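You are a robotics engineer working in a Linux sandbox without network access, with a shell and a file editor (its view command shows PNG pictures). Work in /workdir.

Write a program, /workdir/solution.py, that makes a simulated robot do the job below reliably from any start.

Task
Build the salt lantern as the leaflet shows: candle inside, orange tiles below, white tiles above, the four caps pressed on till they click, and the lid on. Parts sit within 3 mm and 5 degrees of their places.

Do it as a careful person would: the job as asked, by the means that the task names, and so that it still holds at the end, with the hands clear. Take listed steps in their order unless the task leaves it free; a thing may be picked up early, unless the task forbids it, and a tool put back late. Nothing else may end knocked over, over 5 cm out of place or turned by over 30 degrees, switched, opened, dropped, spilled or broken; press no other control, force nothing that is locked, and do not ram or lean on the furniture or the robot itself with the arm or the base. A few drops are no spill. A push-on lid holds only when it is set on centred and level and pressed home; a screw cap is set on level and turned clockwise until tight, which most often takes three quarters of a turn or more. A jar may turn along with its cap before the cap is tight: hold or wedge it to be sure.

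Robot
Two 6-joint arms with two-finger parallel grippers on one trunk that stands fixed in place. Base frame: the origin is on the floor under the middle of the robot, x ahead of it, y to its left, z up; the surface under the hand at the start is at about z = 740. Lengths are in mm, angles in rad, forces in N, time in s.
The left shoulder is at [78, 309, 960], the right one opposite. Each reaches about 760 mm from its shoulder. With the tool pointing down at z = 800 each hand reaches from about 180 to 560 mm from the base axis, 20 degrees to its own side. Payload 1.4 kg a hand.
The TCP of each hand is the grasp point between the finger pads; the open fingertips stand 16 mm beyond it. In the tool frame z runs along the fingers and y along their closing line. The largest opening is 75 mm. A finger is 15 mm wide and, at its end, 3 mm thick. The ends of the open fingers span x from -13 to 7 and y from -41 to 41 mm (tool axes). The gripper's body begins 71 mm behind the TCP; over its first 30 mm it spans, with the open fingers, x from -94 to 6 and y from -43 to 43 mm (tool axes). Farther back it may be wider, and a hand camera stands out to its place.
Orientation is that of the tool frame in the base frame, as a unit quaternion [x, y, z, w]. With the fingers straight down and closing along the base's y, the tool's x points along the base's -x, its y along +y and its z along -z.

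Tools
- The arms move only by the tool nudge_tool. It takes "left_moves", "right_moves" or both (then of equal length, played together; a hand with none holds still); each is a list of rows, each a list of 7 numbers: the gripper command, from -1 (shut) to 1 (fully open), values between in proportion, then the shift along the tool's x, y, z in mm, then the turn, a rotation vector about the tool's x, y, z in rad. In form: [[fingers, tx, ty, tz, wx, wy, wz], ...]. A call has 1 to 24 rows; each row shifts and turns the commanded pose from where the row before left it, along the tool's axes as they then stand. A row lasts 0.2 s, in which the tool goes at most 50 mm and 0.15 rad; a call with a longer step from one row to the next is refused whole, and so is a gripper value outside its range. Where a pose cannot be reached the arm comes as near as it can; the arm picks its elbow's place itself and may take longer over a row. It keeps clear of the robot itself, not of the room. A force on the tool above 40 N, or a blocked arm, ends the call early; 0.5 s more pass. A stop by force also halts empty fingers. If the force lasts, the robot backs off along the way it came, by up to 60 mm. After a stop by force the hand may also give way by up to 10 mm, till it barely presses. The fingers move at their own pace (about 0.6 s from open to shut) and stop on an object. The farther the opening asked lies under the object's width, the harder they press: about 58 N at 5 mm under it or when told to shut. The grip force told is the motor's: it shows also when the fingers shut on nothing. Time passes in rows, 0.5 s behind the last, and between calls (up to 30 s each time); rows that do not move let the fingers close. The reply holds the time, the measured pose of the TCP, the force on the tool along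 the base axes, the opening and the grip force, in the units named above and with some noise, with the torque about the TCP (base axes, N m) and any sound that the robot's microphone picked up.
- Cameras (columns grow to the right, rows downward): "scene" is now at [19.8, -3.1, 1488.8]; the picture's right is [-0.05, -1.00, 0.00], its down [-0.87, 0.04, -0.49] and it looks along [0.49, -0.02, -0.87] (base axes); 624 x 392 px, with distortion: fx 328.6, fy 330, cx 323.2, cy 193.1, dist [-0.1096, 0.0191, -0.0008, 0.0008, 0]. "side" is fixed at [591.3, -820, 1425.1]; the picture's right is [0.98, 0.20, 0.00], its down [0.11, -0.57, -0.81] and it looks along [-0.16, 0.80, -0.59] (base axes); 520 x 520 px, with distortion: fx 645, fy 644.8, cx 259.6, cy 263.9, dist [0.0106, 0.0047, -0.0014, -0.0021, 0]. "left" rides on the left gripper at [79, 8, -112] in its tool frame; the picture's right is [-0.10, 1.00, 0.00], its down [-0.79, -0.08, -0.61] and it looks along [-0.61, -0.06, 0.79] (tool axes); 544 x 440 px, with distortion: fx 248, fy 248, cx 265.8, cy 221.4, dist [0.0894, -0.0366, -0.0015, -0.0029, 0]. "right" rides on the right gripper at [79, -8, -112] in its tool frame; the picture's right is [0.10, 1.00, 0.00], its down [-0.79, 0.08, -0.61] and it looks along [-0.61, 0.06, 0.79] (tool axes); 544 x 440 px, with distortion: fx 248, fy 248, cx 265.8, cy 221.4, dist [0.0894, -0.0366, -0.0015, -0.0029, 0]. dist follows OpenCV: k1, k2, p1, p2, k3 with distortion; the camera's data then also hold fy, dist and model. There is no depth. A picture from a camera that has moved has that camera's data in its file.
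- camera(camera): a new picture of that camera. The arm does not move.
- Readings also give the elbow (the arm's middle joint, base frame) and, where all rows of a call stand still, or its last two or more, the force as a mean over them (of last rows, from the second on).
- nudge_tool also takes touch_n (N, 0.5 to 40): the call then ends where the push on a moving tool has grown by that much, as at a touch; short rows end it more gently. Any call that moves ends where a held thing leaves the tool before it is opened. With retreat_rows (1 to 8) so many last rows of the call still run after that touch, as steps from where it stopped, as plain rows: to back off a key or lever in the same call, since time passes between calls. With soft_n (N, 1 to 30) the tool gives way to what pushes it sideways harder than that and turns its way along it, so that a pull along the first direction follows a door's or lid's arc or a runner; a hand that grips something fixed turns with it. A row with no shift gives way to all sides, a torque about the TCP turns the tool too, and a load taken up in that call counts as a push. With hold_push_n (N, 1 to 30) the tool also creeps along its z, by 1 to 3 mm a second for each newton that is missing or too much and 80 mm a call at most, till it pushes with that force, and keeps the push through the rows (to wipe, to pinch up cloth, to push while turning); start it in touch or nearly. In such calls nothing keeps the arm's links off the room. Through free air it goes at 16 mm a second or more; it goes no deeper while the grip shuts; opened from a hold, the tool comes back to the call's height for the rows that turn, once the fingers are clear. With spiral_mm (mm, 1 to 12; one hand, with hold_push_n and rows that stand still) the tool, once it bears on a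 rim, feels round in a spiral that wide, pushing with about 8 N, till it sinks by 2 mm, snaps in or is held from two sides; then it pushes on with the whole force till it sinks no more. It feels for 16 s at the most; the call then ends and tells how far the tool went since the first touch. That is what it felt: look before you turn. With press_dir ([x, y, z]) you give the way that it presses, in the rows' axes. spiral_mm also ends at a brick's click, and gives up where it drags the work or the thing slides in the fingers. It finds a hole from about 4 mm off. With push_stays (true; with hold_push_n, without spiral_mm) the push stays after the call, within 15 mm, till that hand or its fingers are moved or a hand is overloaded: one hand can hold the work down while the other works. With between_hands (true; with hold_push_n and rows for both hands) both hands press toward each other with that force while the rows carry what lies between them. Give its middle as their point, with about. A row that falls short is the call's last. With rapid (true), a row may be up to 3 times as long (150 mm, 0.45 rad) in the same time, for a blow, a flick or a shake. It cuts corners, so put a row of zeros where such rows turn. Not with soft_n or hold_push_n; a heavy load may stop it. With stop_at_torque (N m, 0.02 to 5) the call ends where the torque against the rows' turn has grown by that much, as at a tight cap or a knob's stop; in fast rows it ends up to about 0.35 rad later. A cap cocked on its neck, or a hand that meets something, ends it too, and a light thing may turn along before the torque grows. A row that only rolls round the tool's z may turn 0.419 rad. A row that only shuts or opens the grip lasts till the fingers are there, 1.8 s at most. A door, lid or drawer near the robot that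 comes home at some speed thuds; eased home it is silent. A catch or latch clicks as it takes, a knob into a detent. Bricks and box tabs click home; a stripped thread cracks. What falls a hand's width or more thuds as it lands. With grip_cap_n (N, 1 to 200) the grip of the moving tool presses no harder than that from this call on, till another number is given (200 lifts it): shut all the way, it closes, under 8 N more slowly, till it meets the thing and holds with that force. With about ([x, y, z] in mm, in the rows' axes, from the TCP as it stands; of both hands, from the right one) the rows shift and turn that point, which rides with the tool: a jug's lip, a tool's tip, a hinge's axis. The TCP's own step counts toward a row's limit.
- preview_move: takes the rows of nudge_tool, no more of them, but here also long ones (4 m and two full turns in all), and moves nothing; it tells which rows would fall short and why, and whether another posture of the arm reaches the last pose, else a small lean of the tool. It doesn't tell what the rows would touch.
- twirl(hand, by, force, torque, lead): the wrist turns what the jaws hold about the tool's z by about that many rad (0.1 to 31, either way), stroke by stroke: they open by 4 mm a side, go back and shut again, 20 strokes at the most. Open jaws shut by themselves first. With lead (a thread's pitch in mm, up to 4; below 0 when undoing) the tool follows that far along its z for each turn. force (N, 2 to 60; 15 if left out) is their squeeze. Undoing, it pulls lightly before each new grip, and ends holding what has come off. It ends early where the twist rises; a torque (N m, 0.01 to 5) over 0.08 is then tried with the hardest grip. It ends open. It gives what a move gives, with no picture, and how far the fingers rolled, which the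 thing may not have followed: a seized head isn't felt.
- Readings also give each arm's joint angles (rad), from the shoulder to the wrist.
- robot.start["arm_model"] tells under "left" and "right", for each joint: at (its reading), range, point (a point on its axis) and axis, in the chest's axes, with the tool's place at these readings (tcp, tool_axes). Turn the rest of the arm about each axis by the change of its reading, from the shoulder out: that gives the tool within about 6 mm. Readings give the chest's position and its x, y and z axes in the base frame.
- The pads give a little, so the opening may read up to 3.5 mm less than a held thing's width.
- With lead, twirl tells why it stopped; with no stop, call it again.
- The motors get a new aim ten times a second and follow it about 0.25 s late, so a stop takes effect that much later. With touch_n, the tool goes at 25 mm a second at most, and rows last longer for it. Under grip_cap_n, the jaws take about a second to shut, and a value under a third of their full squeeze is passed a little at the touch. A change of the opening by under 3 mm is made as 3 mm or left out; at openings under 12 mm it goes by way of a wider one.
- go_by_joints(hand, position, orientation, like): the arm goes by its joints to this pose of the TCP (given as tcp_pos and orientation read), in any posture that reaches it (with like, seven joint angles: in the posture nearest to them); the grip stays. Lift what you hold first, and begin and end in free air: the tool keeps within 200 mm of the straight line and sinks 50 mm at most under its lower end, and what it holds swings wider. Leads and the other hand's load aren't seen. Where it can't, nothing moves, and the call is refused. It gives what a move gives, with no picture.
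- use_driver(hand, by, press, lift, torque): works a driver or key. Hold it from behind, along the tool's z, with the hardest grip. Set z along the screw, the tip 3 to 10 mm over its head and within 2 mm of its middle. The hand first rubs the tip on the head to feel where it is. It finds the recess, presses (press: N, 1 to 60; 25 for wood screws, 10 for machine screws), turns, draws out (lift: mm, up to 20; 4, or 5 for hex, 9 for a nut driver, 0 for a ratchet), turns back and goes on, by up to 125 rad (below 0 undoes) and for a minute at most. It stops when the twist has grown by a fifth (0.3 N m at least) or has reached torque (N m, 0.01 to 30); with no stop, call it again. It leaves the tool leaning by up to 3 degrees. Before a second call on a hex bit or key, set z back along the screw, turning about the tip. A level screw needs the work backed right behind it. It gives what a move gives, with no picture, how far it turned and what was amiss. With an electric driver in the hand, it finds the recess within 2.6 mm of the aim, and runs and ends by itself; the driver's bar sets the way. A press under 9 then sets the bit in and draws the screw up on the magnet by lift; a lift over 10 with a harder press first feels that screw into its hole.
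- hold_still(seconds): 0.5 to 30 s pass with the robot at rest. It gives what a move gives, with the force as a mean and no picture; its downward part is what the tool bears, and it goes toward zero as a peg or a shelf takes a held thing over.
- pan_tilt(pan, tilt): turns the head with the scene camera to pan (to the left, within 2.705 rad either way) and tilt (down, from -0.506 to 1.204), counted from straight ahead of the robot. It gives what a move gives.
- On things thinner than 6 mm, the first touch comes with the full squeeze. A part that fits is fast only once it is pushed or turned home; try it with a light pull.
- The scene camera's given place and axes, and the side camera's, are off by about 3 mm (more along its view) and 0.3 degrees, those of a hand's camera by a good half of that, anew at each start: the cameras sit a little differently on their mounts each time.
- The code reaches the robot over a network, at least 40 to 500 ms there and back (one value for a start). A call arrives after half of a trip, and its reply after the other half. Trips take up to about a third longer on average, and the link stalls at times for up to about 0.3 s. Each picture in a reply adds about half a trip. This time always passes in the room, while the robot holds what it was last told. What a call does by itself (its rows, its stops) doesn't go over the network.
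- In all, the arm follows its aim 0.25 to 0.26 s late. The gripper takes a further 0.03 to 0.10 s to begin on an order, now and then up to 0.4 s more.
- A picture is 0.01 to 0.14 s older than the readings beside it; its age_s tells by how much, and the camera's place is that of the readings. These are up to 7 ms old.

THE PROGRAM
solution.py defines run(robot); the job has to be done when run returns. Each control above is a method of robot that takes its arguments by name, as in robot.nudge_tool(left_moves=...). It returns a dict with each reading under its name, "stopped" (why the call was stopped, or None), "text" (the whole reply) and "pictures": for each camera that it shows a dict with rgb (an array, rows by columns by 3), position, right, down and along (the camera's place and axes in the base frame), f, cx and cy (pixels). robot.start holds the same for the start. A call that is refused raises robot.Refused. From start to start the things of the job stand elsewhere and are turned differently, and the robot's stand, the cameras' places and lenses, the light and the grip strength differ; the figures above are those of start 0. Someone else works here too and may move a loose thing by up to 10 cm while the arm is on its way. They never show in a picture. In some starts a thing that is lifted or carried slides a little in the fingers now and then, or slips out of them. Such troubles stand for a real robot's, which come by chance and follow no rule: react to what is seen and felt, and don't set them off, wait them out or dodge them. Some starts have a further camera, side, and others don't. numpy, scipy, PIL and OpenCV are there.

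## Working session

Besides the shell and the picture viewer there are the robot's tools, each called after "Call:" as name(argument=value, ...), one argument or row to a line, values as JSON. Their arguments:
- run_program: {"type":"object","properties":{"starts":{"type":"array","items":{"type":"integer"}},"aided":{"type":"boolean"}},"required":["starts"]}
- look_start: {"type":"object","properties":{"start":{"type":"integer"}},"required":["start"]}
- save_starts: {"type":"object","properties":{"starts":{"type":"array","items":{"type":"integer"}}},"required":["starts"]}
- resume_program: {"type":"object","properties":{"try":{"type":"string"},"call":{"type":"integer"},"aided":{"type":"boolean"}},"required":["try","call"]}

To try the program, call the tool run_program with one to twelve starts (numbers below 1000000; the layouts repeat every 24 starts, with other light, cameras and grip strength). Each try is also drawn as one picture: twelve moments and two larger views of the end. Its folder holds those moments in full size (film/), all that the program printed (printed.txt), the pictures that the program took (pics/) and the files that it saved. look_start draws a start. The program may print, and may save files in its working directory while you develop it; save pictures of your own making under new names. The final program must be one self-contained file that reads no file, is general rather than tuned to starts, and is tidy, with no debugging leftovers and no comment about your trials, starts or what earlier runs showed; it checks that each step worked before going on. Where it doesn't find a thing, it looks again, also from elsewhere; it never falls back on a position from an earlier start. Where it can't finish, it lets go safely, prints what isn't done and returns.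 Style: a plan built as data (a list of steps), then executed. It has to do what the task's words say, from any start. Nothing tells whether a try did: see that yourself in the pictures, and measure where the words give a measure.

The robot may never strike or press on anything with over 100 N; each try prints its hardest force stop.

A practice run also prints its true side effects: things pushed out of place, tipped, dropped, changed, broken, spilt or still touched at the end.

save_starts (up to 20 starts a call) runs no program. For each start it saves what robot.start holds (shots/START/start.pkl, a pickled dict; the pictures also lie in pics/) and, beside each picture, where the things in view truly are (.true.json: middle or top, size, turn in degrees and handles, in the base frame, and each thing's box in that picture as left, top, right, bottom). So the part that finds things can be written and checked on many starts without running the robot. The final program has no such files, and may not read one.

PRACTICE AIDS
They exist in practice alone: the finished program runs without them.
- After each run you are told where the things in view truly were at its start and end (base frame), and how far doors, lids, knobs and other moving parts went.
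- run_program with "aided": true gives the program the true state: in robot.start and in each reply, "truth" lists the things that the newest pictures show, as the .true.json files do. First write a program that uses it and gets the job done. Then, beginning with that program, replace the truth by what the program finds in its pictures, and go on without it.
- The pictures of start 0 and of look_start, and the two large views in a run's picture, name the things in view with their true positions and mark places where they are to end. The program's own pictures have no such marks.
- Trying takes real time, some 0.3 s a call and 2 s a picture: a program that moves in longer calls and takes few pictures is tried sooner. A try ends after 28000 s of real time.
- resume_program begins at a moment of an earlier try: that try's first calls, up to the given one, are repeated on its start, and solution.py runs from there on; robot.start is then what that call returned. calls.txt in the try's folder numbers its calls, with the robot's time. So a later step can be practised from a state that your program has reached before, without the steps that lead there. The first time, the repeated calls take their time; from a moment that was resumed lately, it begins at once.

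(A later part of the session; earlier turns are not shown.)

```bash
cd /workdir && cat src/c_vision.py src/d_world.py
```

```text
# ---------------------------------------------------------------- pictures

# Ranges of brightness, blueness and greenness (logarithms), counted from the mat's own.
COLOURS = {
    "mat": [((-9, 9), (-0.18, 9), (-9, 9))],
    "slate": [((-1.4, 0.1), (-0.58, -0.2), (-9, 9))],
    "wood": [((-0.2, 0.8), (-1.3, -0.55), (-0.04, 0.1))],
    "walnut": [((-2.5, 0.15), (-1.7, -0.55), (-0.2, 0.01))],
    "brass": [((-2.5, 0.6), (-9, -0.4), (0.015, 9)), ((0.3, 9), (-9, -0.3), (-9, 9))],
    "white": [((-0.15, 9), (-0.85, -0.25), (-9, 9))],
    "orange": [((-1.5, 0.5), (-9, -0.95), (-9, 0.04))],
}
COLOUR_SOFTNESS = (0.25, 0.12, 0.04)
DIRECTIONS = 8


class View:
    """One picture, with its lens and what can be read from its pixels."""

    def __init__(self, name, picture):
        self.name, self.rgb = name, picture["rgb"]
        u, _, vt = np.linalg.svd(np.array([picture[k] for k in ("right", "down", "along")]).T)
        self.given = shift(*picture["position"])
        self.given[:3, :3] = u @ vt
        self.focal = np.array([picture["f"], picture.get("fy", picture["f"])], float)
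        self.middle = np.array([picture["cx"], picture["cy"]], float)
        self.lens = np.array(picture.get("dist", np.zeros(5)), float)
        self.size = np.array(self.rgb.shape[1::-1])
        self.smooth = cv2.GaussianBlur(self.rgb.astype(np.float32), (0, 0), 0.7)
        self.clear = np.zeros(self.rgb.shape[:2], np.uint8)
        self.clear[4:-4, 4:-4] = 1
        grain = abs(self.smooth[:, 2:] - self.smooth[:, :-2])[::3, ::3] / 2
        self.grain = float(np.median(np.linalg.norm(grain, axis=2)))
        self.tones, self.maps = None, {}

    def project(self, points):
        """Pixels of points that are given in the camera's axes."""
        flat = np.clip(points[..., :2] / np.maximum(points[..., 2:], 1), -1.6, 1.6)
        x, y = flat[..., 0], flat[..., 1]
        r = np.minimum(x * x + y * y, 2.2)
        k1, k2, p1, p2, k3 = self.lens
        gain = 1 + r * (k1 + r * (k2 + r * k3))
        return np.stack([x * gain + 2 * p1 * x * y + p2 * (r + 2 * x * x),
                         y * gain + p1 * (r + 2 * y * y) + 2 * p2 * x * y], -1) * self.focal + self.middle

    def pick(self, image, pixels):
        """Values of an image at pixels; those outside take the border's value."""
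        index = np.clip(pixels + 0.5, 0, self.size - 1).astype(np.int32)
        return image[index[..., 1], index[..., 0]]

    def cover(self, points, margin, image=None):
        """Blanks out the convex hull of points in the camera's axes."""
        image = self.clear if image is None else image
        hull = cv2.convexHull(np.round(self.project(points)).astype(np.int32))
        cv2.fillConvexPoly(image, hull, 0)
        cv2.polylines(image, [hull], True, 0, 2 * margin + 1)

    def learn_mat(self, camera):
        """Takes the mat's colour from the pixels that look onto the table."""
        logs = np.log(self.smooth + 6)
        tones = np.stack([logs.mean(2), logs[..., 2] - logs[..., 0],
                          logs[..., 1] - (logs[..., 0] + logs[..., 2]) / 2], -1)
        table = np.mgrid[200:700:8, -550:450:8, TABLE:TABLE + 1].reshape(3, -1).T
        pixels = self.project(apply(inverse(camera), table))
        seen = self.pick(tones, pixels[self.pick(self.clear, pixels) > 0])
        seen = seen if len(seen) > 200 else tones[::4, ::4].reshape(-1, 3)
        self.tones = tones - np.median(seen[seen[:, 1] > np.percentile(seen[:, 1], 92) - 0.07], 0)

    def colour(self, name):
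        """Map of how well each pixel fits a colour, from 0 to 1."""
        if name not in self.maps:
            self.maps[name] = np.max([np.prod(
                [np.clip(0.5 + np.minimum(self.tones[..., i] - low, high - self.tones[..., i]) / soft, 0, 1)
                 for i, ((low, high), soft) in enumerate(zip(ranges, COLOUR_SOFTNESS))], 0)
                for ranges in COLOURS[name]], 0).astype(np.float32)
        return self.maps[name]

    def contrast(self, slope, brightness):
        """How surely a slope of colour is an edge, from 0 to 1."""
        return np.clip((slope - 2 * self.grain) / (1.5 + 2 * self.grain + 0.06 * brightness), 0, 1)

    def edge_maps(self, radius):
        """For each direction, how much of an edge lies within a radius of each pixel."""
        if 0 not in self.maps:
            dx, dy = (cv2.Sobel(self.smooth, -1, i, 1 - i, scale=0.125) for i in (1, 0))
            xx, xy, yy = ((a * b).sum(2) for a, b in ((dx, dx), (dx, dy), (dy, dy)))
            strength = self.contrast(np.sqrt(xx + yy) * 0.7, self.smooth.mean(2)) * self.clear
            angles = (np.arange(DIRECTIONS) * np.pi / DIRECTIONS).astype(np.float32)
            self.maps[0] = [strength * ((xx * c * c + 2 * xy * c * s + yy * s * s) / (xx + yy + 1e-6)) ** 5
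                            for c, s in zip(np.cos(angles), np.sin(angles))]
        if radius not in self.maps:
            disc = cv2.getStructuringElement(cv2.MORPH_ELLIPSE, (radius // 2 * 2 + 1,) * 2)
            near = [cv2.GaussianBlur(cv2.dilate(m.astype(np.float32), disc), (0, 0), 0.6 * radius)
                    for m in self.maps[0]]
            self.maps[radius] = np.array([m - 0.5 * cv2.blur(m, (12 + 4 * radius,) * 2) for m in near])
        return self.maps[radius]

    def nearest_edges(self, pixels, normals, reach):
        """Distance along each normal to the picture's best edge, and that edge's contrast."""
        steps = np.arange(-reach - 1, reach + 1.01, 0.5)
        line = pixels[:, None] + normals[:, None] * steps[:, None]
        along = (normals[:, ::-1] * [1, -1])[:, None]
        colours = sum(cv2.remap(self.smooth, (line + along * k).astype(np.float32), None,
                                cv2.INTER_CUBIC, borderMode=cv2.BORDER_REPLICATE)
                      for k in (-1.2, 0, 1.2)) / 3
        slope = np.linalg.norm(colours[:, 2:] - colours[:, :-2], axis=2)
        before, peak, after = slope[:, :-2], slope[:, 1:-1], slope[:, 2:]
        contrast = self.contrast(peak, colours[:, 2:-2].mean(2)) * (peak > before) * (peak >= after)
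        liking = (contrast + 0.002 * peak * (contrast > 0)) * np.exp(-(steps[2:-2] / reach) ** 2)
        best = np.arange(len(pixels)), liking.argmax(1)
        bend = np.minimum(before[best] - 2 * peak[best] + after[best], -1e-6)
        offset = steps[2:-2][best[1]] + np.clip(0.25 * (before[best] - after[best]) / bend, -0.5, 0.5)
        return offset, contrast[best]


def depth_in(scene, camera, points):
    """Distance from the camera to the first part on the way toward each point."""
    rays = points / np.linalg.norm(points, axis=1, keepdims=True)
    depth = np.full(len(points), np.inf)
    for shape, pose in scene:
        local = inverse(pose) @ camera
        centre = apply(inverse(local), shape.centre)
        near = np.linalg.norm(np.cross(rays, centre), axis=1) < np.linalg.norm(shape.high - shape.low) / 2 + 1
        if near.any():
            depth[near] = np.minimum(depth[near], shape.depth(local[:3, 3], rays[near] @ local[:3, :3].T))
    return depth


def edge_samples(view, camera, models, scene, gap=3.5):
    """Points on the visible edges of models (shape, pose), with the scene in the way."""
    found = []
    for index, (shape, pose) in enumerate(models):
        edges = apply(pose, shape.edges_from(apply(inverse(pose), camera[:3, 3])))
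        edges[..., 2] = np.maximum(edges[..., 2], TABLE + MAT)
        on_mat = edges[..., 2].max(1) < TABLE + MAT + 0.5
        edges = apply(inverse(camera), edges)
        ends = view.project(edges)
        counts = np.clip(np.round(np.linalg.norm(ends[:, 1] - ends[:, 0], axis=1) / gap), 1, 90).astype(int)
        edge = np.repeat(np.arange(len(edges)), counts)
        part = (np.arange(len(edge)) - (np.cumsum(counts) - counts)[edge] + 0.5) / counts[edge]
        runs = (edges[:, 1] - edges[:, 0])[edge]
        found.append((np.full(len(edge), index), edge + 1000 * index,
                      edges[edge, 0] + runs * part[:, None], runs, on_mat[edge]))
    owner, edge, points, runs, on_mat = (np.concatenate(column) for column in zip(*found))
    pixels = view.project(points)
    keep = (points[:, 2] > 30) & (view.pick(view.clear, pixels) > 0)
    keep[keep] = depth_in(scene, camera, points[keep]) > np.linalg.norm(points[keep], axis=1)
    normals = (view.project(points + runs * 1e-3) - pixels)[:, ::-1] * [1, -1]
    normals /= np.linalg.norm(normals, axis=1, keepdims=True) + 1e-12

    kept = np.flatnonzero(keep)
    a, b = kept[cKDTree(pixels[kept]).query_pairs(4.5, output_type="ndarray")].T
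    apart = pixels[a] - pixels[b]
    across = abs((apart * normals[a]).sum(1))
    crowded = ((edge[a] != edge[b]) & (abs((normals[a] * normals[b]).sum(1)) > 0.8) & (across > 0.6)
               & (across < 2.8) & (across > 0.35 * np.linalg.norm(apart, axis=1)))
    sharp = np.ones(len(keep), bool)
    sharp[a[crowded]] = sharp[b[crowded]] = False

    s = SimpleNamespace(owner=owner[keep], points=points[keep], pixels=pixels[keep],
                        normals=normals[keep], sharp=sharp[keep])
    aside = np.c_[s.normals * 2.5 / view.focal * s.points[:, 2:], np.zeros(len(s.owner))]
    beside = np.zeros((2, len(s.owner)))
    for index, model in enumerate(models):
        own = s.owner == index
        beside[:, own] = [np.isfinite(depth_in([model], camera, (s.points + sign * aside)[own])) for sign in (1, -1)]
    s.inward, s.solid = beside[0] - beside[1], beside.max(0)
    _, which, counts = np.unique(edge[keep], return_inverse=True, return_counts=True)
    s.weight = np.where(on_mat[keep], 0.3, 1) * np.where(s.sharp, 1, 0.05) / (0.12 + 0.02 * counts[which])
    s.vote = np.where(s.sharp, 1, 0.4) * np.where(s.inward != 0, 1, 0.5) / np.maximum(counts[which], 8)
    return s


def hunt_edges(view, s, motion, rng):
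    """Searches widely for the change of state (in standard deviations) that fits the edges best."""
    chosen = rng.permutation(len(s.owner))[:450]
    pixels, normals, motion = s.pixels[chosen], s.normals[chosen], motion[chosen]
    inward = 2.5 * normals * s.inward[chosen, None]
    direction = np.round(np.arctan2(normals[:, 1], normals[:, 0]) / np.pi * DIRECTIONS).astype(int) % DIRECTIONS
    flat = motion.reshape(-1, motion.shape[2])
    sizes, axes = np.linalg.eigh(flat.T @ flat / len(pixels))
    sizes, axes = sizes[-14:].clip(1e-9), axes[:, -14:]
    flat = (flat @ axes).astype(np.float32)
    wander = np.sqrt(sizes.sum())
    radii = [r for r in (8, 5, 3, 2, 1) if r <= max(1, 0.6 * wander)]
    guesses = rng.normal(size=(int(np.clip(150 * wander, 300, 2500)), len(sizes))) * 1.2
    guesses[0] = 0
    for radius in np.repeat(radii + [1], 2):
        moved = pixels + (guesses.astype(np.float32) @ flat.T).reshape(len(guesses), -1, 2)
        index = np.clip(moved + 0.5, 0, view.size - 1).astype(np.int32)
        score = view.edge_maps(int(radius))[direction, index[..., 1], index[..., 0]].mean(1)
        score -= 0.5 * (view.pick(view.colour("mat"), moved + inward) * s.solid[chosen]).mean(1)
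        score -= 0.004 * (guesses ** 2).sum(1)
        best = guesses[np.argsort(-score)[:24]]
        step = 1 / np.sqrt(4 + sizes * 6 / radius ** 2)
        guesses = np.r_[best, np.repeat(best, 10, 0) + rng.normal(size=(240, len(sizes))) * step]
    return axes @ best[0]


# ---------------------------------------------------------------- finding things

@dataclass
class Pattern:
    """How a thing at rest looks: an upright prism of one colour on the mat."""
    kind: str
    half: tuple                 # half its length and width, or its radius
    low: float
    high: float
    period: float               # the turn after which it looks the same; 0 if round
    rest: np.ndarray = field(default_factory=lambda: np.eye(4))
    hole: float = 0.0

    def points(self):
        """Points round its rim with their outward normals, and points on its top."""
        if len(self.half) == 1:
            normals = circle(1, count=12)
            return normals * self.half[0], normals, normals[::3] * self.half[0] * 0.3
        normals = np.repeat([(1, 0), (0, 1), (-1, 0), (0, -1)], 5, 0)
        rim = (normals + normals[:, ::-1] * np.tile(np.linspace(-0.8, 0.8, 5), 4)[:, None]) * self.half
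        top = rim[::2] * (0.72 if self.hole or self.kind in ("rack", "holder") else 0.45)
        if self.hole:
            rim, normals = np.r_[rim, normals[::5] * self.hole], np.r_[normals, -normals[::5] * 2]
        return rim, normals, top


def pattern_scores(view, camera, maps, pattern, places):
    """How well the pattern fits at each place (x, y, yaw), from -1 to 1."""
    rim, normals, top = pattern.points()
    cos, sin = np.cos(places[:, 2:]), np.sin(places[:, 2:])
    rim, normals, top = (np.stack([p[:, 0] * cos - p[:, 1] * sin, p[:, 0] * sin + p[:, 1] * cos], -1)
                         for p in (rim, normals, top))
    rim, top = rim + places[:, None, :2], top + places[:, None, :2]
    facing = ((camera[:2, 3] - rim) * normals).sum(2) > 0
    height = TABLE + np.where(facing, pattern.low, pattern.high)
    margin = np.clip(0.3 * min(pattern.half), 3.5, 6)

    def value(image, xy, z):
        points = np.concatenate([xy, np.broadcast_to(z, xy.shape[:2])[..., None]], -1)
        return view.pick(image, view.project(apply(inverse(camera), points))).mean(1)

    return (0.3 * value(maps.solid, rim - margin * normals, height)
            + 0.3 * value(maps.inside, top, TABLE + pattern.high)
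            + 0.4 * value(maps.outside, rim + margin * normals, height))


def find_pattern(view, camera, free, pattern, area):
    """The best places for a pattern within an area (x0, x1, y0, y1), as (score, pose)."""
    mat, own = view.colour("mat"), view.colour(SHAPES[pattern.kind].colour)
    maps = SimpleNamespace(solid=(1 - 2 * mat) * free, inside=(2 * own - 1) * free, outside=(mat - own) * free)
    gap = np.clip(0.3 * min(pattern.half), 3, 8)
    grid = np.mgrid[area[0]:area[1]:gap, area[2]:area[3]:gap].reshape(2, -1).T
    grid = grid[pattern_scores(view, camera, maps, Pattern(pattern.kind, (min(pattern.half),), pattern.low,
                                                           pattern.high, 0), np.c_[grid, grid[:, 0] * 0])
                .argsort()[::-1][:1200]]
    swing = 1.5 * gap / max(pattern.half)
    yaws = np.arange(-pattern.period / 2, pattern.period / 2, swing) if pattern.period else np.zeros(1)
    places = np.c_[np.repeat(grid, len(yaws), 0), np.tile(yaws, len(grid))]
    scores = pattern_scores(view, camera, maps, pattern, places)
    nudges = np.mgrid[-2:3, -2:3, -2:3].reshape(3, -1).T * [gap / 3, gap / 3, swing / 3 * bool(pattern.period)]
    found = []
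    while len(found) < 10 and len(places):
        near = places[scores.argmax()] + nudges
        fine = pattern_scores(view, camera, maps, pattern, near)
        x, y, yaw = near[fine > fine.max() - 0.02].mean(0)
        found.append((fine.max(), spot(x, y, TABLE, yaw) @ pattern.rest))
        apart = np.hypot(places[:, 0] - x, places[:, 1] - y) > min(1.8 * min(pattern.half), 25)
        if pattern.period:
            apart |= np.cos((places[:, 2] - yaw) * 2 * np.pi / pattern.period) < np.cos(0.25 * 2 * np.pi / pattern.period)
        places, scores = places[apart], scores[apart]
    return sorted(found, key=lambda hit: -hit[0])


# ---------------------------------------------------------------- the world model

JOINT_OFFSET = np.full(6, 2.0 * DEG)
JOINT_SAG = np.array([0.001, 0.15, 0.25, 0.6, 0.6, 0.6]) * DEG      # for each N m
JOINT_WANDER = np.array([0.15, 0.15, 0.15, 0.2, 0.2, 0.2]) * DEG
WANDER_RANGE = 0.5                                                  # rad of joint travel
MOUNT_ERROR = spread(1.1, 1.1, 2.2, 0.18, 0.18, 0.18)
SCENE_ERROR = spread(3, 3, 4, 0.3, 0.3, 0.3)
CREEP = spread(0.02, 0.02, 0.01, 0.01, 0.01, 0.01)                  # allowed between two pictures
ROBOT_PLATE = (-80, -400, 880), (152, 400, 919)


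@dataclass(eq=False)
class Thing:
    kind: str
    shape: Shape
    anchor: np.ndarray          # its pose in the room, or in the tool's axes while it is held
    state: slice
    hand: str = None
    seat: np.ndarray = None     # its place in the base's axes, once it is built in
    fit: float = 0.0            # the share of its edges that the last picture bore out
    seen: float = 0.0           # how many edge points that picture could show


class World:
    """Kalman filter over the errors of arms and cameras and the poses of the things."""

    def __init__(self):
        self.x, self.cov = np.zeros(0), np.zeros((0, 0))
        self.things, self.spare = [], []
        self.rng = np.random.default_rng(0)
        self.scene = self.grow(SCENE_ERROR)
        self.arms = {side: SimpleNamespace(
            offset=self.grow(JOINT_OFFSET), sag=self.grow(JOINT_SAG), wander=self.grow(JOINT_WANDER),
            mount=self.grow(MOUNT_ERROR), mounts=[], given_mount=None, q=None,
            looked_at=np.zeros(6), width=0.0)
            for side in SIDES}

    def grow(self, sigmas):
        size = len(self.x)
        self.x = np.r_[self.x, np.zeros(6)]
        self.cov = np.pad(self.cov, (0, 6))
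        self.cov[size:, size:] = np.diag(sigmas ** 2)
        return slice(size, size + 6)

    def columns(self, state, block):
        out = np.zeros((6, len(self.x)))
        out[:, state] = block
        return out

    def rewrite(self, state, rows, noise):
        """Makes six states a linear function of all states, with noise added."""
        change = np.eye(len(self.x))
        change[state] = rows
        self.cov = change @ self.cov @ change.T
        self.cov[state, state] += noise

    def of_kind(self, kind):
        return [thing for thing in self.things if thing.kind == kind]

    def held(self, side):
        return next((thing for thing in self.things if thing.hand == side), None)

    # -- arms and cameras

    def joint_error(self, side, q):
        """Rows that give, from the state, how far the joints truly are from their readings."""
        arm, held = self.arms[side], self.held(side)
        fading = np.exp(-np.linalg.norm(q - arm.looked_at) / WANDER_RANGE)
        torques = gravity_torques(side, q, held.shape.mass if held else 0)
        return (self.columns(arm.offset, np.eye(6)) + self.columns(arm.sag, np.diag(torques))
                + self.columns(arm.wander, fading * np.eye(6)))

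    def true_joints(self, side):
        q = self.arms[side].q
        return q + self.joint_error(side, q) @ self.x

    def tool(self, side):
        return tool_pose(side, self.true_joints(side))

    def tool_motion(self, side):
        return joint_twists(side, self.true_joints(side)) @ self.joint_error(side, self.arms[side].q)

    def mount(self, side):
        return self.arms[side].given_mount @ to_pose(self.x[self.arms[side].mount])

    def camera(self, view):
        if view.name in SIDES:
            return self.tool(view.name) @ self.mount(view.name)
        return view.given @ to_pose(self.x[self.scene])

    def camera_motion(self, view):
        own = adjoint(self.camera(view))
        if view.name in SIDES:
            return self.tool_motion(view.name) + self.columns(self.arms[view.name].mount, own)
        return self.columns(self.scene, own)

    # -- things

    def local(self, thing):
        return thing.anchor @ to_pose(self.x[thing.state])

    def pose(self, thing):
        return self.tool(thing.hand) @ self.local(thing) if thing.hand else self.local(thing)

    def motion(self, thing):
        own = self.columns(thing.state, adjoint(self.pose(thing)))
        return own + self.tool_motion(thing.hand) if thing.hand else own

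    def add(self, kind, pose, sigmas, parent=None, shape=None):
        thing = Thing(kind, shape or SHAPES[kind], pose, self.spare.pop() if self.spare else self.grow(sigmas))
        self.things.append(thing)
        self.put(thing, pose, sigmas, parent)
        return thing

    def forget(self, thing):
        self.things.remove(thing)
        self.spare.append(thing.state)

    def put(self, thing, pose, sigmas, parent=None):
        """Sets a thing down at a pose, in the room or in the axes of a parent."""
        rows = np.zeros((6, len(self.x)))
        if parent:
            pose = self.pose(parent) @ pose
            rows = adjoint(inverse(pose)) @ self.motion(parent)
        thing.anchor, thing.hand, self.x[thing.state] = pose, None, 0
        upright = np.kron(np.eye(2), pose[:3, :3].T)
        self.rewrite(thing.state, rows, upright @ np.diag(sigmas ** 2) @ upright.T)

    def loosen(self, thing, sigmas, about=np.eye(4)):
        """Allows that a thing has moved a little, about a frame in its own axes."""
        axes = adjoint(about)
        self.cov[thing.state, thing.state] += axes @ np.diag(sigmas ** 2) @ axes.T

    def take(self, thing, side, pinch, round_one):
        """Hands a thing to the fingers, which centre it; pinch is their frame in its axes."""
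        pose, tool = self.pose(thing), self.tool(side)
        rows = adjoint(inverse(pose)) @ (self.motion(thing) - self.tool_motion(side))
        grip = inverse(tool) @ pose @ pinch
        swing = np.cross(grip[:3, 1], (0, 1, 0))
        centred = shift(grip[0, 3], 0, grip[2, 3]) @ to_pose(np.r_[0, 0, 0, swing]) @ shift(*-grip[:3, 3]) @ grip
        thing.anchor, thing.hand, self.x[thing.state] = centred @ inverse(pinch), side, 0
        kept = adjoint(pinch) @ np.diag([1, 0, 1, 0, 1, float(round_one)]) @ adjoint(inverse(pinch))
        self.rewrite(thing.state, kept @ rows, 0)
        self.loosen(thing, spread(0.3, 0.2, 0.3, 0.4, 0.4, 0.4), pinch)

    def let_go(self, thing):
        pose = self.pose(thing)
        rows = adjoint(inverse(pose)) @ self.motion(thing)
        thing.anchor, thing.hand, self.x[thing.state] = pose, None, 0
        self.rewrite(thing.state, rows, 0)

    # -- pictures

    def view(self, name, picture):
        """Wraps a new picture, and lets the time since the last one tell on the state."""
        view = View(name, picture)
        if name in SIDES:
            arm = self.arms[name]
            mount = inverse(tool_pose(name, arm.q)) @ view.given
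            if not arm.mounts or np.linalg.norm(mount[:3, 3] - arm.given_mount[:3, 3]) < 1.2:
                arm.mounts.append(to_vector(mount))
                arm.given_mount = to_pose(np.median(arm.mounts[:25], 0))
            arm.q = joint_angles(name, view.given @ inverse(arm.given_mount))
            fading = min(0.97, np.exp(-np.linalg.norm(arm.q - arm.looked_at) / WANDER_RANGE))
            self.x[arm.wander] *= fading
            self.rewrite(arm.wander, self.columns(arm.wander, fading * np.eye(6)),
                         np.diag(JOINT_WANDER ** 2 * (1 - fading ** 2)))
            arm.looked_at = arm.q
        for thing in self.things:
            self.loosen(thing, CREEP)
            thing.fit = thing.seen = 0.0
        view.learn_mat(self.camera(view))
        return view

    def blank_robot(self, view):
        """Blanks the robot's own parts out of a picture."""
        to_camera = inverse(self.camera(view))
        for side, arm in self.arms.items():
            parts = [finger[i:i + 2].reshape(-1, 3) for finger in finger_slices(arm.width)
                     for i in range(len(FINGER) - 1)]
            parts.append(box_points((-94, -50, -101), (8, 50, -58), 200))
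            if side != view.name:
                parts += [box_points((-86, -42, -260), (-2, 42, -100), 400),
                          box_points((0, -20, -135), (100, 20, -105), 400)]
            for points in (apply(to_camera @ self.tool(side), part) for part in parts):
                if (points[:, 2] > 20).all():
                    view.cover(points, 2)
        if view.name not in SIDES:
            plate = apply(to_camera, box_points(*ROBOT_PLATE, 40))
            view.cover(plate[plate[:, 2] > 20], 1)

    def fit_fingers(self, view):
        """Learns from the fingers' outline how a camera sits on its hand."""
        fingers = self.add("fingers", np.eye(4), np.full(6, 1e-4), shape=fingers_shape(self.arms[view.name].width))
        fingers.hand = view.name
        self.fit(view, [fingers], 0.3)
        self.forget(fingers)

    def samples(self, view, things):
        camera = self.camera(view)
        models = {thing: (thing.shape, self.pose(thing)) for thing in self.things}
        return edge_samples(view, camera, [models[thing] for thing in things], list(models.values()))

    def pixel_motion(self, view, things, s, root):
        """How each sample's pixel moves with each column of the covariance's root."""
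        to_camera, own = adjoint(inverse(self.camera(view))), self.camera_motion(view)
        slopes = np.stack([view.project(s.points + 0.01 * axis) - s.pixels for axis in np.eye(3)], -1) / 0.01
        slopes = np.concatenate([slopes, np.cross(s.points[:, None], slopes)], -1)
        motion = np.zeros((len(s.owner), 2, root.shape[1]))
        for index, thing in enumerate(things):
            mine = s.owner == index
            motion[mine] = slopes[mine] @ (to_camera @ (self.motion(thing) - own) @ root)
        return motion

    def trial_fit(self, view, things):
        """Fits things to a picture and tells how well that went; nothing is kept yet."""
        start, root = self.x, np.linalg.cholesky(self.cov + 1e-13 * np.eye(len(self.x)))
        change, unit = np.zeros(len(start)), np.eye(len(start))
        try:
            for reach in (0, 3, 2.5, 2):
                s = self.samples(view, things)
                if len(s.owner) < 6:
                    return None
                motion = self.pixel_motion(view, things, s, root)
                if reach:
                    offset, contrast = view.nearest_edges(s.pixels, s.normals, reach)
                    rows, step = np.einsum("ni,nij->nj", s.normals, motion), 0 * change
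                    for scale in np.linspace(reach / 2.5, reach / 4, 3):
                        weight = s.weight * contrast / (1 + ((offset - rows @ step) / scale) ** 2) ** 2
                        sureness = unit + rows.T @ (rows * weight[:, None])
                        step = np.linalg.solve(sureness, rows.T @ (weight * offset) - change)
                    change = change + step
                elif (motion ** 2).sum((1, 2)).mean() > 1.5:
                    change = hunt_edges(view, s, motion, self.rng)
                self.x = start + root @ change
        finally:
            self.x = start
        agrees = (abs(offset - rows @ step) < np.where(s.sharp, 0.8, 1.6)) & (contrast > 0.15)
        agrees &= view.pick(view.colour("mat"), s.pixels + 2.5 * s.normals * s.inward[:, None]) * s.solid < 0.8
        worth = np.where(s.inward != 0, 1, 0.4)
        seen, good = (np.bincount(s.owner, w, len(things)) for w in (worth, worth * agrees))
        return SimpleNamespace(things=things, seen=seen, good=good, share=good.sum() / seen.sum(),
                               ayes=s.vote @ agrees, noes=s.vote @ ~agrees, surprise=np.linalg.norm(change),
                               anchors=[thing.anchor for thing in things], x=start + root @ change,
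                               cov=root @ np.linalg.solve(sureness, root.T))

    def note_fit(self, trial):
        for thing, seen, good in zip(trial.things, trial.seen, trial.good):
            thing.seen, thing.fit = seen, good / max(seen, 1)

    def keep_fit(self, trial):
        self.note_fit(trial)
        self.x, self.cov = trial.x, (trial.cov + trial.cov.T) / 2
        for thing, anchor in zip(trial.things, trial.anchors):
            thing.anchor = anchor
        for thing in self.things:
            thing.anchor, self.x[thing.state] = self.local(thing), 0

    def fit(self, view, things, least=0.5):
        """Learns from a picture of things, leaving out those that aren't where they were."""
        trial = self.trial_fit(view, things) if things else None
        if not trial:
            return False
        self.note_fit(trial)
        steady = [thing for thing in things if thing.seen and thing.fit > 0.35]
        if steady and any(thing.seen > 8 and thing not in steady for thing in things):
            trial = self.trial_fit(view, steady)
        if not trial or trial.share < least:
            return False
        self.keep_fit(trial)
        return True

    def fit_moved(self, view, thing, sigmas, about=np.eye(4), jumps=(np.eye(4),) * 2, doubt=1.5, least=0.45):
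        """Fits one thing where it was, and as if it had made one of some jumps, give or take sigmas.

        Returns None if it isn't borne out, else whether it had moved.
        """
        def merit(trial):
            return trial.ayes - trial.noes - 0.03 * trial.surprise ** 2 + doubt * (trial is steady)

        steady, cov, anchor = self.trial_fit(view, [thing]), self.cov.copy(), thing.anchor
        trials = DEV.trials = [steady]
        self.loosen(thing, sigmas, about)
        for jump in jumps[:1] if steady and steady.noes < 0.12 * steady.ayes else jumps:
            thing.anchor = anchor @ jump
            trials.append(self.trial_fit(view, [thing]))
        self.cov, thing.anchor = cov, anchor
        best = max(filter(None, trials), key=merit, default=None)
        if best:
            self.note_fit(best)
        if not best or best.share < least:
            return None
        self.keep_fit(best)
        return best is not steady
```

```bash
cd /workdir && cat src/e_motion.py src/f_survey.py
```

```text
# ---------------------------------------------------------------- moving

STIFFNESS = np.array([80, 80, 80, 10, 10, 10.0])                    # N m for each rad
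STICTION = np.array([0.2, 0.4, -0.45, 0.55, 0.4, 0.35]) * DEG       # about what a joint stays behind
FULL_OPENING = 75.0
PARKED = {"left": spot(275, 385, 975) @ DOWN, "right": spot(215, -500, 975) @ DOWN}
HAND_BULK = np.array([((-95, -65, -240), (15, 65, 17)), ((0, -30, -145), (105, 30, -100))], float)


def other_side(side):
    return next(name for name in SIDES if name != side)


@dataclass(eq=False)
class Obstacle:
    pose: np.ndarray
    boxes: np.ndarray
    owner: object = None


def gaps(tools, spheres, obstacles, far=40.0):
    """For each tool pose, the gap between the spheres and each obstacle, up to far."""
    points = spheres[:, :3] @ tools[:, :3, :3].transpose(0, 2, 1) + tools[:, None, :3, 3]
    low, high = (points - spheres[:, 3:]).min(1) - far, (points + spheres[:, 3:]).max(1) + far
    out = np.full((len(tools), len(obstacles)), far)
    for index, obstacle in enumerate(obstacles):
        for corners in obstacle.boxes:
            middle, half = apply(obstacle.pose, corners.mean(0)), (corners[1] - corners[0]) / 2
            extent = abs(obstacle.pose[:3, :3]) @ half
            near = ((middle + extent > low) & (middle - extent < high)).all(1)
            if near.any():
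                beyond = abs((points[near] - middle) @ obstacle.pose[:3, :3]) - half
                gap = np.linalg.norm(beyond.clip(0), axis=2) + beyond.max(2).clip(None, 0) - spheres[:, 3]
                out[near, index] = np.minimum(out[near, index], gap.min(1))
    return out


def find_route(side, start, goal, spheres, obstacles, rng, wanted=16.0):
    """Joint waypoints from one tool pose to another that keep clear of the obstacles."""
    ends = np.array([start, goal])
    end_gaps = np.minimum(gaps(ends, spheres, obstacles) - 1.5, wanted)

    def is_free(a, b):
        tools = tool_pose(side, np.linspace(a, b, int(abs(a - b).max() / 0.02) + 3))
        away = np.linalg.norm(tools[:, None, :3, 3] - ends[:, :3, 3], axis=2)
        needed = (end_gaps + 0.2 * (away[..., None] - 12).clip(0)).min(1).clip(None, wanted)
        return (gaps(tools, spheres, obstacles, wanted + 1) >= needed).all()

    poses = [start, goal] + [shift(z=up) @ end for end in ends for up in (25, 50, 80, 110, 150, 190)]
    for _ in range(3):
        nodes = joint_angles(side, np.array(poses))
        usable = (joint_room(nodes) > 0.07) & (gaps(np.array(poses), spheres, obstacles).min(1) > end_gaps.min())
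        nodes = nodes[usable | (np.arange(len(nodes)) < 2)]
        tips = tool_pose(side, nodes)[:, :3, 3]
        cost = (np.linalg.norm(tips[:, None] - tips, axis=2) + 100 * abs(nodes[:, None] - nodes).max(2) + 30)
        checked = np.eye(len(nodes), dtype=bool)
        while (~checked).any() and checked.sum() < 500:
            lengths, before = dijkstra(cost, indices=0, return_predecessors=True)
            if not np.isfinite(lengths[1]):
                break
            path = [1]
            while path[0]:
                path.insert(0, before[path[0]])
            for a, b in zip(path, path[1:]):
                if not checked[a, b]:
                    checked[a, b] = checked[b, a] = True
                    if not is_free(nodes[a], nodes[b]):
                        cost[a, b] = cost[b, a] = 0
                        break
            else:
                return nodes[path]
        for _ in range(25):
            pose = between(start, goal, 8)[rng.integers(8)]
            pose[:3, 3] += rng.uniform((-160, -90, 0), (30, 90, 200))
            poses.append(pose @ turn(Y, rng.uniform(-0.3, 0.4)))
    raise Trouble(f"no free way for the {side} hand")


class Rig:
    """The robot, driven in true poses: the world model's errors are taken out of each command."""

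    def __init__(self, robot):
        self.robot, self.world, self.room = robot, World(), []
        self.note(robot.start)
        self.command = {side: self.reading(side) for side in SIDES}
        self.opening = dict.fromkeys(SIDES, FULL_OPENING)
        self.trim = {side: np.zeros(6) for side in SIDES}
        for side in SIDES:
            self.world.view(side, robot.start["pictures"][side])

    def note(self, reply):
        self.reply = reply
        for side, arm in self.world.arms.items():
            arm.q, arm.width = joint_angles(side, self.reading(side)), reply[side + "_gripper_width"]
            if np.isnan(arm.q).any():
                arm.q = np.delete(reply[side + "_joint angles"], 2)

    def reading(self, side):
        pose = shift(*self.reply[side + "_tcp_pos"])
        pose[:3, :3] = Rotation.from_quat(self.reply[side + "_orientation"]).as_matrix()
        return pose

    def play(self, side, joints):
        """Commands one set of joint angles a row; returns what the robot said meanwhile."""
        poses, rows, said = [], [], ""
        for pose in tool_pose(side, np.clip(joints, LOWER_LIMITS + 0.01, UPPER_LIMITS - 0.01)):
            last = poses[-1] if poses else self.command[side]
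            step = to_vector(inverse(last) @ pose)
            poses += list(between(last, pose, int(max(np.linalg.norm(step[:3]) / 48, np.linalg.norm(step[3:]) / 0.145)) + 1))
        for last, pose in zip([self.command[side]] + poses, poses):
            rows.append([self.opening[side] / FULL_OPENING * 2 - 1] + to_vector(inverse(last) @ pose).tolist())
        for first in range(0, len(rows), 24):
            self.note(self.robot.nudge_tool(**{side + "_moves": rows[first:first + 24]}))
            self.command[side] = poses[min(first + 24, len(rows)) - 1]
            said += self.reply["text"]
            if self.reply["stopped"] or "out of reach" in self.reply["text"]:
                self.command[side], self.trim[side] = self.reading(side), np.zeros(6)
                raise Trouble(f"the {side} arm fell short: {self.reply['stopped'] or 'out of reach'}")
        return said

    def commanded(self, side):
        return joint_angles(side, self.command[side])

    def joints_for(self, side, pose, force=(0, 0, 0)):
        """The command that brings the tool truly to a pose, and has it push there with a force."""
        q = joint_angles(side, pose)
        if joint_room(q) < 0:
            raise Trouble(f"the {side} arm can't reach that far")
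        point, held = pose[:3, 3], self.world.held(side)
        weight = (0, 0, 9.8 * held.shape.mass if held else 0)
        give = joint_torques(joint_twists(side, q), point, np.add(force, weight)) / STIFFNESS
        return q - self.world.joint_error(side, q) @ self.world.x + give + self.trim[side]

    def sweep(self, side, waypoints, pace=30.0, rest=1):
        """Goes through joint waypoints, easing in and out of each."""
        joints = [self.commanded(side)]
        for goal in waypoints:
            step = to_vector(inverse(tool_pose(side, joints[-1])) @ tool_pose(side, goal))
            count = int(max(np.linalg.norm(step[:3]), 330 * np.linalg.norm(step[3:])) / pace) + 2
            eased = (1 - np.cos(np.pi * np.arange(1, count + 1) / count)) / 2
            joints += list(joints[-1] + eased[:, None] * (goal - joints[-1]))
        return self.play(side, joints[1:] + joints[-1:] * rest)

    def glide(self, side, pose, pace=12.0, rest=1):
        """Goes straight to a pose."""
        goal = tool_pose(side, self.joints_for(side, pose))
        count = int(np.linalg.norm(goal[:3, 3] - self.command[side][:3, 3]) / pace) + 1
        joints = joint_angles(side, between(self.command[side], goal, count))
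        joints = list(joints[~np.isnan(joints).any(1)])
        return self.play(side, joints + joints[-1:] * rest)

    def creep(self, side, pose, rows, force=(0, 0, 0), calm=True):
        """Goes a short way, shaking the joints a little so that their friction doesn't hold them back."""
        start, goal = self.commanded(side), self.joints_for(side, pose, force)
        shakes = [3] * rows + [2, 1, 0, 0] * calm
        return self.play(side, [start + (goal - start) * min(1, (row + 1) / rows) + STICTION * size * (-1) ** row
                                for row, size in enumerate(shakes)] + [goal] * (not calm))

    def settle(self, side, pose, tolerance, point, tries=3):
        """Works a point of the tool up to its place; tells whether it had to move."""
        for attempt in range(tries):
            if np.linalg.norm(apply(self.world.tool(side), point) - apply(pose, point)) < tolerance:
                return attempt > 0
            if attempt:
                self.trim[side] += 0.6 * np.clip(joint_angles(side, pose) - self.world.true_joints(side), -0.01, 0.01)
            self.creep(side, pose, 2)
        return True

    def grip(self, side, opening, rest=2):
        self.opening[side] = opening
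        self.play(side, [self.commanded(side)] * rest)
        return self.world.arms[side].width

    def standing(self, without=()):
        """The room and the things at rest in it, as obstacles."""
        return self.room + [Obstacle(self.world.pose(thing), thing.shape.bulk, thing)
                            for thing in self.world.things if not thing.hand and thing not in without]

    def obstacles(self, side):
        """Everything that a hand has to keep clear of."""
        return self.standing() + [Obstacle(self.world.tool(other_side(side)), HAND_BULK)]

    def travel(self, side, goal):
        """Goes to a pose through free air."""
        spheres, held = hand_spheres(side, round(max(self.world.arms[side].width, self.opening[side]))), self.world.held(side)
        if held:
            skin = apply(self.world.local(held), held.shape.skin)
            spheres = np.r_[spheres, np.c_[skin, np.zeros(len(skin))]]
        self.trim[side] = np.zeros(6)
        self.joints_for(side, goal)
        route = find_route(side, self.world.tool(side), goal, spheres, self.obstacles(side), self.world.rng)
        self.sweep(side, [self.joints_for(side, tool_pose(side, q)) for q in route[1:]], 24.0 if held else 30.0, 2)

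    def is_parked(self, side):
        return np.linalg.norm(self.world.tool(side)[:3, 3] - PARKED[side][:3, 3]) < 30

    def park(self, side):
        if not self.is_parked(side):
            self.travel(side, PARKED[side])

    def picture(self, name, fingers=False):
        view = self.world.view(name, self.robot.camera(camera=name)["pictures"][name])
        if fingers:
            self.world.fit_fingers(view)
        self.world.blank_robot(view)
        return view

    def look(self, name, but=(), fingers=False):
        """Takes a picture and fits all things at rest to it, but for some."""
        view = self.picture(name, fingers)
        view.placed = self.world.fit(view, [t for t in self.world.things if not t.hand and t not in but])
        return view


# ---------------------------------------------------------------- surveying the table

WORK_AREA = (140, 740, -640, 520)
LEAFLET_WIDTH = 420
ON_TABLE = spread(4, 4, 0.1, 0.03, 0.03, 3)
STANDING = {
    "rack": Pattern("rack", (115, 85), 0, 25, np.pi),
    "base": Pattern("base", (70, 70), 0, BASE_TOP, np.pi / 2),
    "frame": Pattern("frame", (63, 63), 14, 25, np.pi / 2, shift(z=14), hole=30),
    "holder": Pattern("holder", (65, 65), 0, 29, np.pi / 2),
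    "lid": Pattern("lid", (35, 35), 4, 7, np.pi / 2),
    "candle": Pattern("candle", (19,), 0, 43, 0),
    "cap": Pattern("cap", (9,), 0, 12, 0),
}
LEAST_SCORE = {"rack": 0.25, "base": 0.45, "frame": 0.35, "holder": 0.25, "lid": 0.6, "candle": 0.6, "cap": 0.75}
WANTED = {"cap": 4}
SURVEY_POSES = {
    "left": [(300, 190, 985, -25, 5), (370, 170, 975, 0, 25), (400, 110, 985, -75, 25)],
    "right": [(300, -190, 985, 20, 5), (370, -260, 940, 0, 25), (400, -140, 975, 75, 25)],
}


def hand_at(x, y, z, heading, tilt):
    return shift(x, y, z) @ pointing(heading * DEG, tilt * DEG)


def unexplained(world, view):
    """Mask of the pixels that no known thing accounts for."""
    free, to_camera = view.clear.copy(), inverse(world.camera(view))
    for thing in world.things:
        for corners in thing.shape.bulk:
            points = apply(to_camera @ world.pose(thing), box_points(*corners, 30))
            if (points[:, 2] > 20).sum() > 3:
                view.cover(points[points[:, 2] > 20], 1, free)
    return free


def is_taken(world, pose, pattern):
    """Whether a pose lies within something known."""
    probe = np.array([[0, 0, 3, 0.7 * min(pattern.half)]])
    known = [Obstacle(world.pose(thing), thing.shape.bulk) for thing in world.things if not thing.hand]
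    return bool(known) and gaps(pose[None], probe, known).min() < 0


def contents(world, fixture):
    """Adds what stands in the slots of the holder or the rack."""
    if fixture.kind == "holder":
        return [world.add("post", spot(35 * a, 35 * b, 13, np.pi * (a > 0)),
                          spread(0.4, 0.4, 0.1, 0.2, 0.2, 1), fixture) for a, b in CORNERS]
    if fixture.kind == "rack":
        return [world.add("white tile", spot(x, y, 11), spread(0.5, 0.4, 0.1, 0.5, 0.1, 0.5), fixture)
                for x in (-60, 60) for y in (-60, -20, 20, 60)]
    return []


def discover(world, view, pattern, area=WORK_AREA):
    """Looks in a picture for one more thing of a pattern, and adds it to the world."""
    for score, pose in find_pattern(view, world.camera(view), unexplained(world, view), pattern, area):
        if score < LEAST_SCORE[pattern.kind]:
            break
        if is_taken(world, pose, pattern):
            continue
        thing = world.add(pattern.kind, pose, ON_TABLE)
        group = [thing] + contents(world, thing)
        trial = world.trial_fit(view, group)
        if trial and trial.share > 0.72 and trial.good[0] > 0.6 * trial.seen[0]:
            world.keep_fit(trial)
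            return thing
        for member in group:
            world.forget(member)
    return None


def discover_missing(world, view, kinds=tuple(STANDING)):
    for kind in kinds:
        while len(world.of_kind(kind)) < WANTED.get(kind, 1) and discover(world, view, STANDING[kind]):
            pass


def sort_tiles(world, view):
    """Tells the four orange tiles from the four white ones."""
    tiles, to_camera = world.of_kind("white tile") + world.of_kind("orange tile"), inverse(world.camera(view))
    line = [(x, 0, z) for x in np.linspace(-36, 36, 9) for z in (45, 50)]
    tiles.sort(key=lambda tile: np.median(view.pick(
        view.tones[..., 1], view.project(apply(to_camera @ world.pose(tile), line)))))
    for index, tile in enumerate(tiles):
        tile.kind = "orange tile" if index < 4 else "white tile"
        tile.shape = SHAPES[tile.kind]


def survey_room(world, view):
    """The table, the robot's plate, the wall beside the mat and the leaflet, as obstacles."""
    gap, free = 4, unexplained(world, view)
    table = np.moveaxis(np.mgrid[300:900:gap, -700:700:gap, TABLE:TABLE + 1][..., 0], 0, -1)
    pixels = view.project(apply(inverse(world.camera(view)), table))
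    mat, paper = (((view.pick(view.colour(name), pixels) > 0.5) * view.pick(free, pixels)).astype(np.uint8)
                  for name in ("mat", "white"))
    wall = table[0, mat.sum(0) > 15, 1].max(initial=470) + 30
    room = [Obstacle(np.eye(4), np.array([corners], float), name) for name, corners in (
        ("table", ((100, -1200, TABLE - 100), (1200, 1200, TABLE))), ("plate", ROBOT_PLATE),
        ("wall", ((-200, wall, 0), (1200, wall + 300, 2000))))]

    paper[table[..., 0] < 540] = 0
    paper = cv2.morphologyEx(cv2.morphologyEx(paper, cv2.MORPH_OPEN, np.ones((3, 3))), cv2.MORPH_CLOSE, np.ones((5, 5)))
    foot = table[1:][(paper[1:] > 0) & (paper[:-1] == 0) & (np.roll(mat, 4, 0)[1:] > 0)]
    leaflet, half = shift(700, 0, TABLE), 700
    if len(foot) > 25:
        def on_line(line):
            return abs(foot[:, 0] - line[0] * foot[:, 1] - line[1]) < 4

        slope, offset = max(itertools.product(np.arange(-0.25, 0.25, 0.01), range(540, 800, 3)),
                            key=lambda line: on_line(line).sum())
        along = np.sort(foot[on_line((slope, offset)), 1])
        first = along[(np.searchsorted(along, along + LEAFLET_WIDTH) - np.arange(len(along))).argmax()]
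        ends = np.array([first, along[along <= first + LEAFLET_WIDTH].max()])
        leaflet = spot(offset + slope * ends.mean() - 4, ends.mean(), TABLE, -np.arctan(slope))
        half = LEAFLET_WIDTH - np.ptp(ends) / 2
    return room + [Obstacle(leaflet @ turn(Y, 12 * DEG), np.array([box(60, half, 0, 320, 60)], float), "leaflet")]


def survey(rig):
    """Finds the parts with the head's camera, and lets each arm learn its errors from them."""
    world = rig.world
    for side in SIDES:
        above = shift(z=max(0, PARKED[side][2, 3] - rig.command[side][2, 3])) @ rig.command[side]
        rig.sweep(side, [rig.joints_for(side, pose) for pose in (above, PARKED[side])])
    for pan, tilt in ((0, 1.05), (0.15, 1.0), (-0.15, 1.1)):
        rig.note(rig.robot.pan_tilt(pan=pan, tilt=tilt))
        rig.note(rig.robot.hold_still(seconds=0.5))
        view = rig.picture("scene")
        discover_missing(world, view)
        if all(world.of_kind(kind) for kind in ("base", "holder", "rack")):
            break
    else:
        raise Trouble("the base, the posts' holder and the tiles' rack weren't all found")
    sort_tiles(world, view)
    rig.room = survey_room(world, view)
    for side, poses in SURVEY_POSES.items():
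        placed = 0
        for pose in poses * 2:
            rig.travel(side, hand_at(*pose))
            view = rig.look(side, fingers=True)
            placed += view.placed
            if view.placed:
                discover_missing(world, view)
            if placed == len(poses):
                break
        if not placed:
            raise Trouble(f"the {side} hand's camera didn't make out the parts")
        rig.park(side)
```

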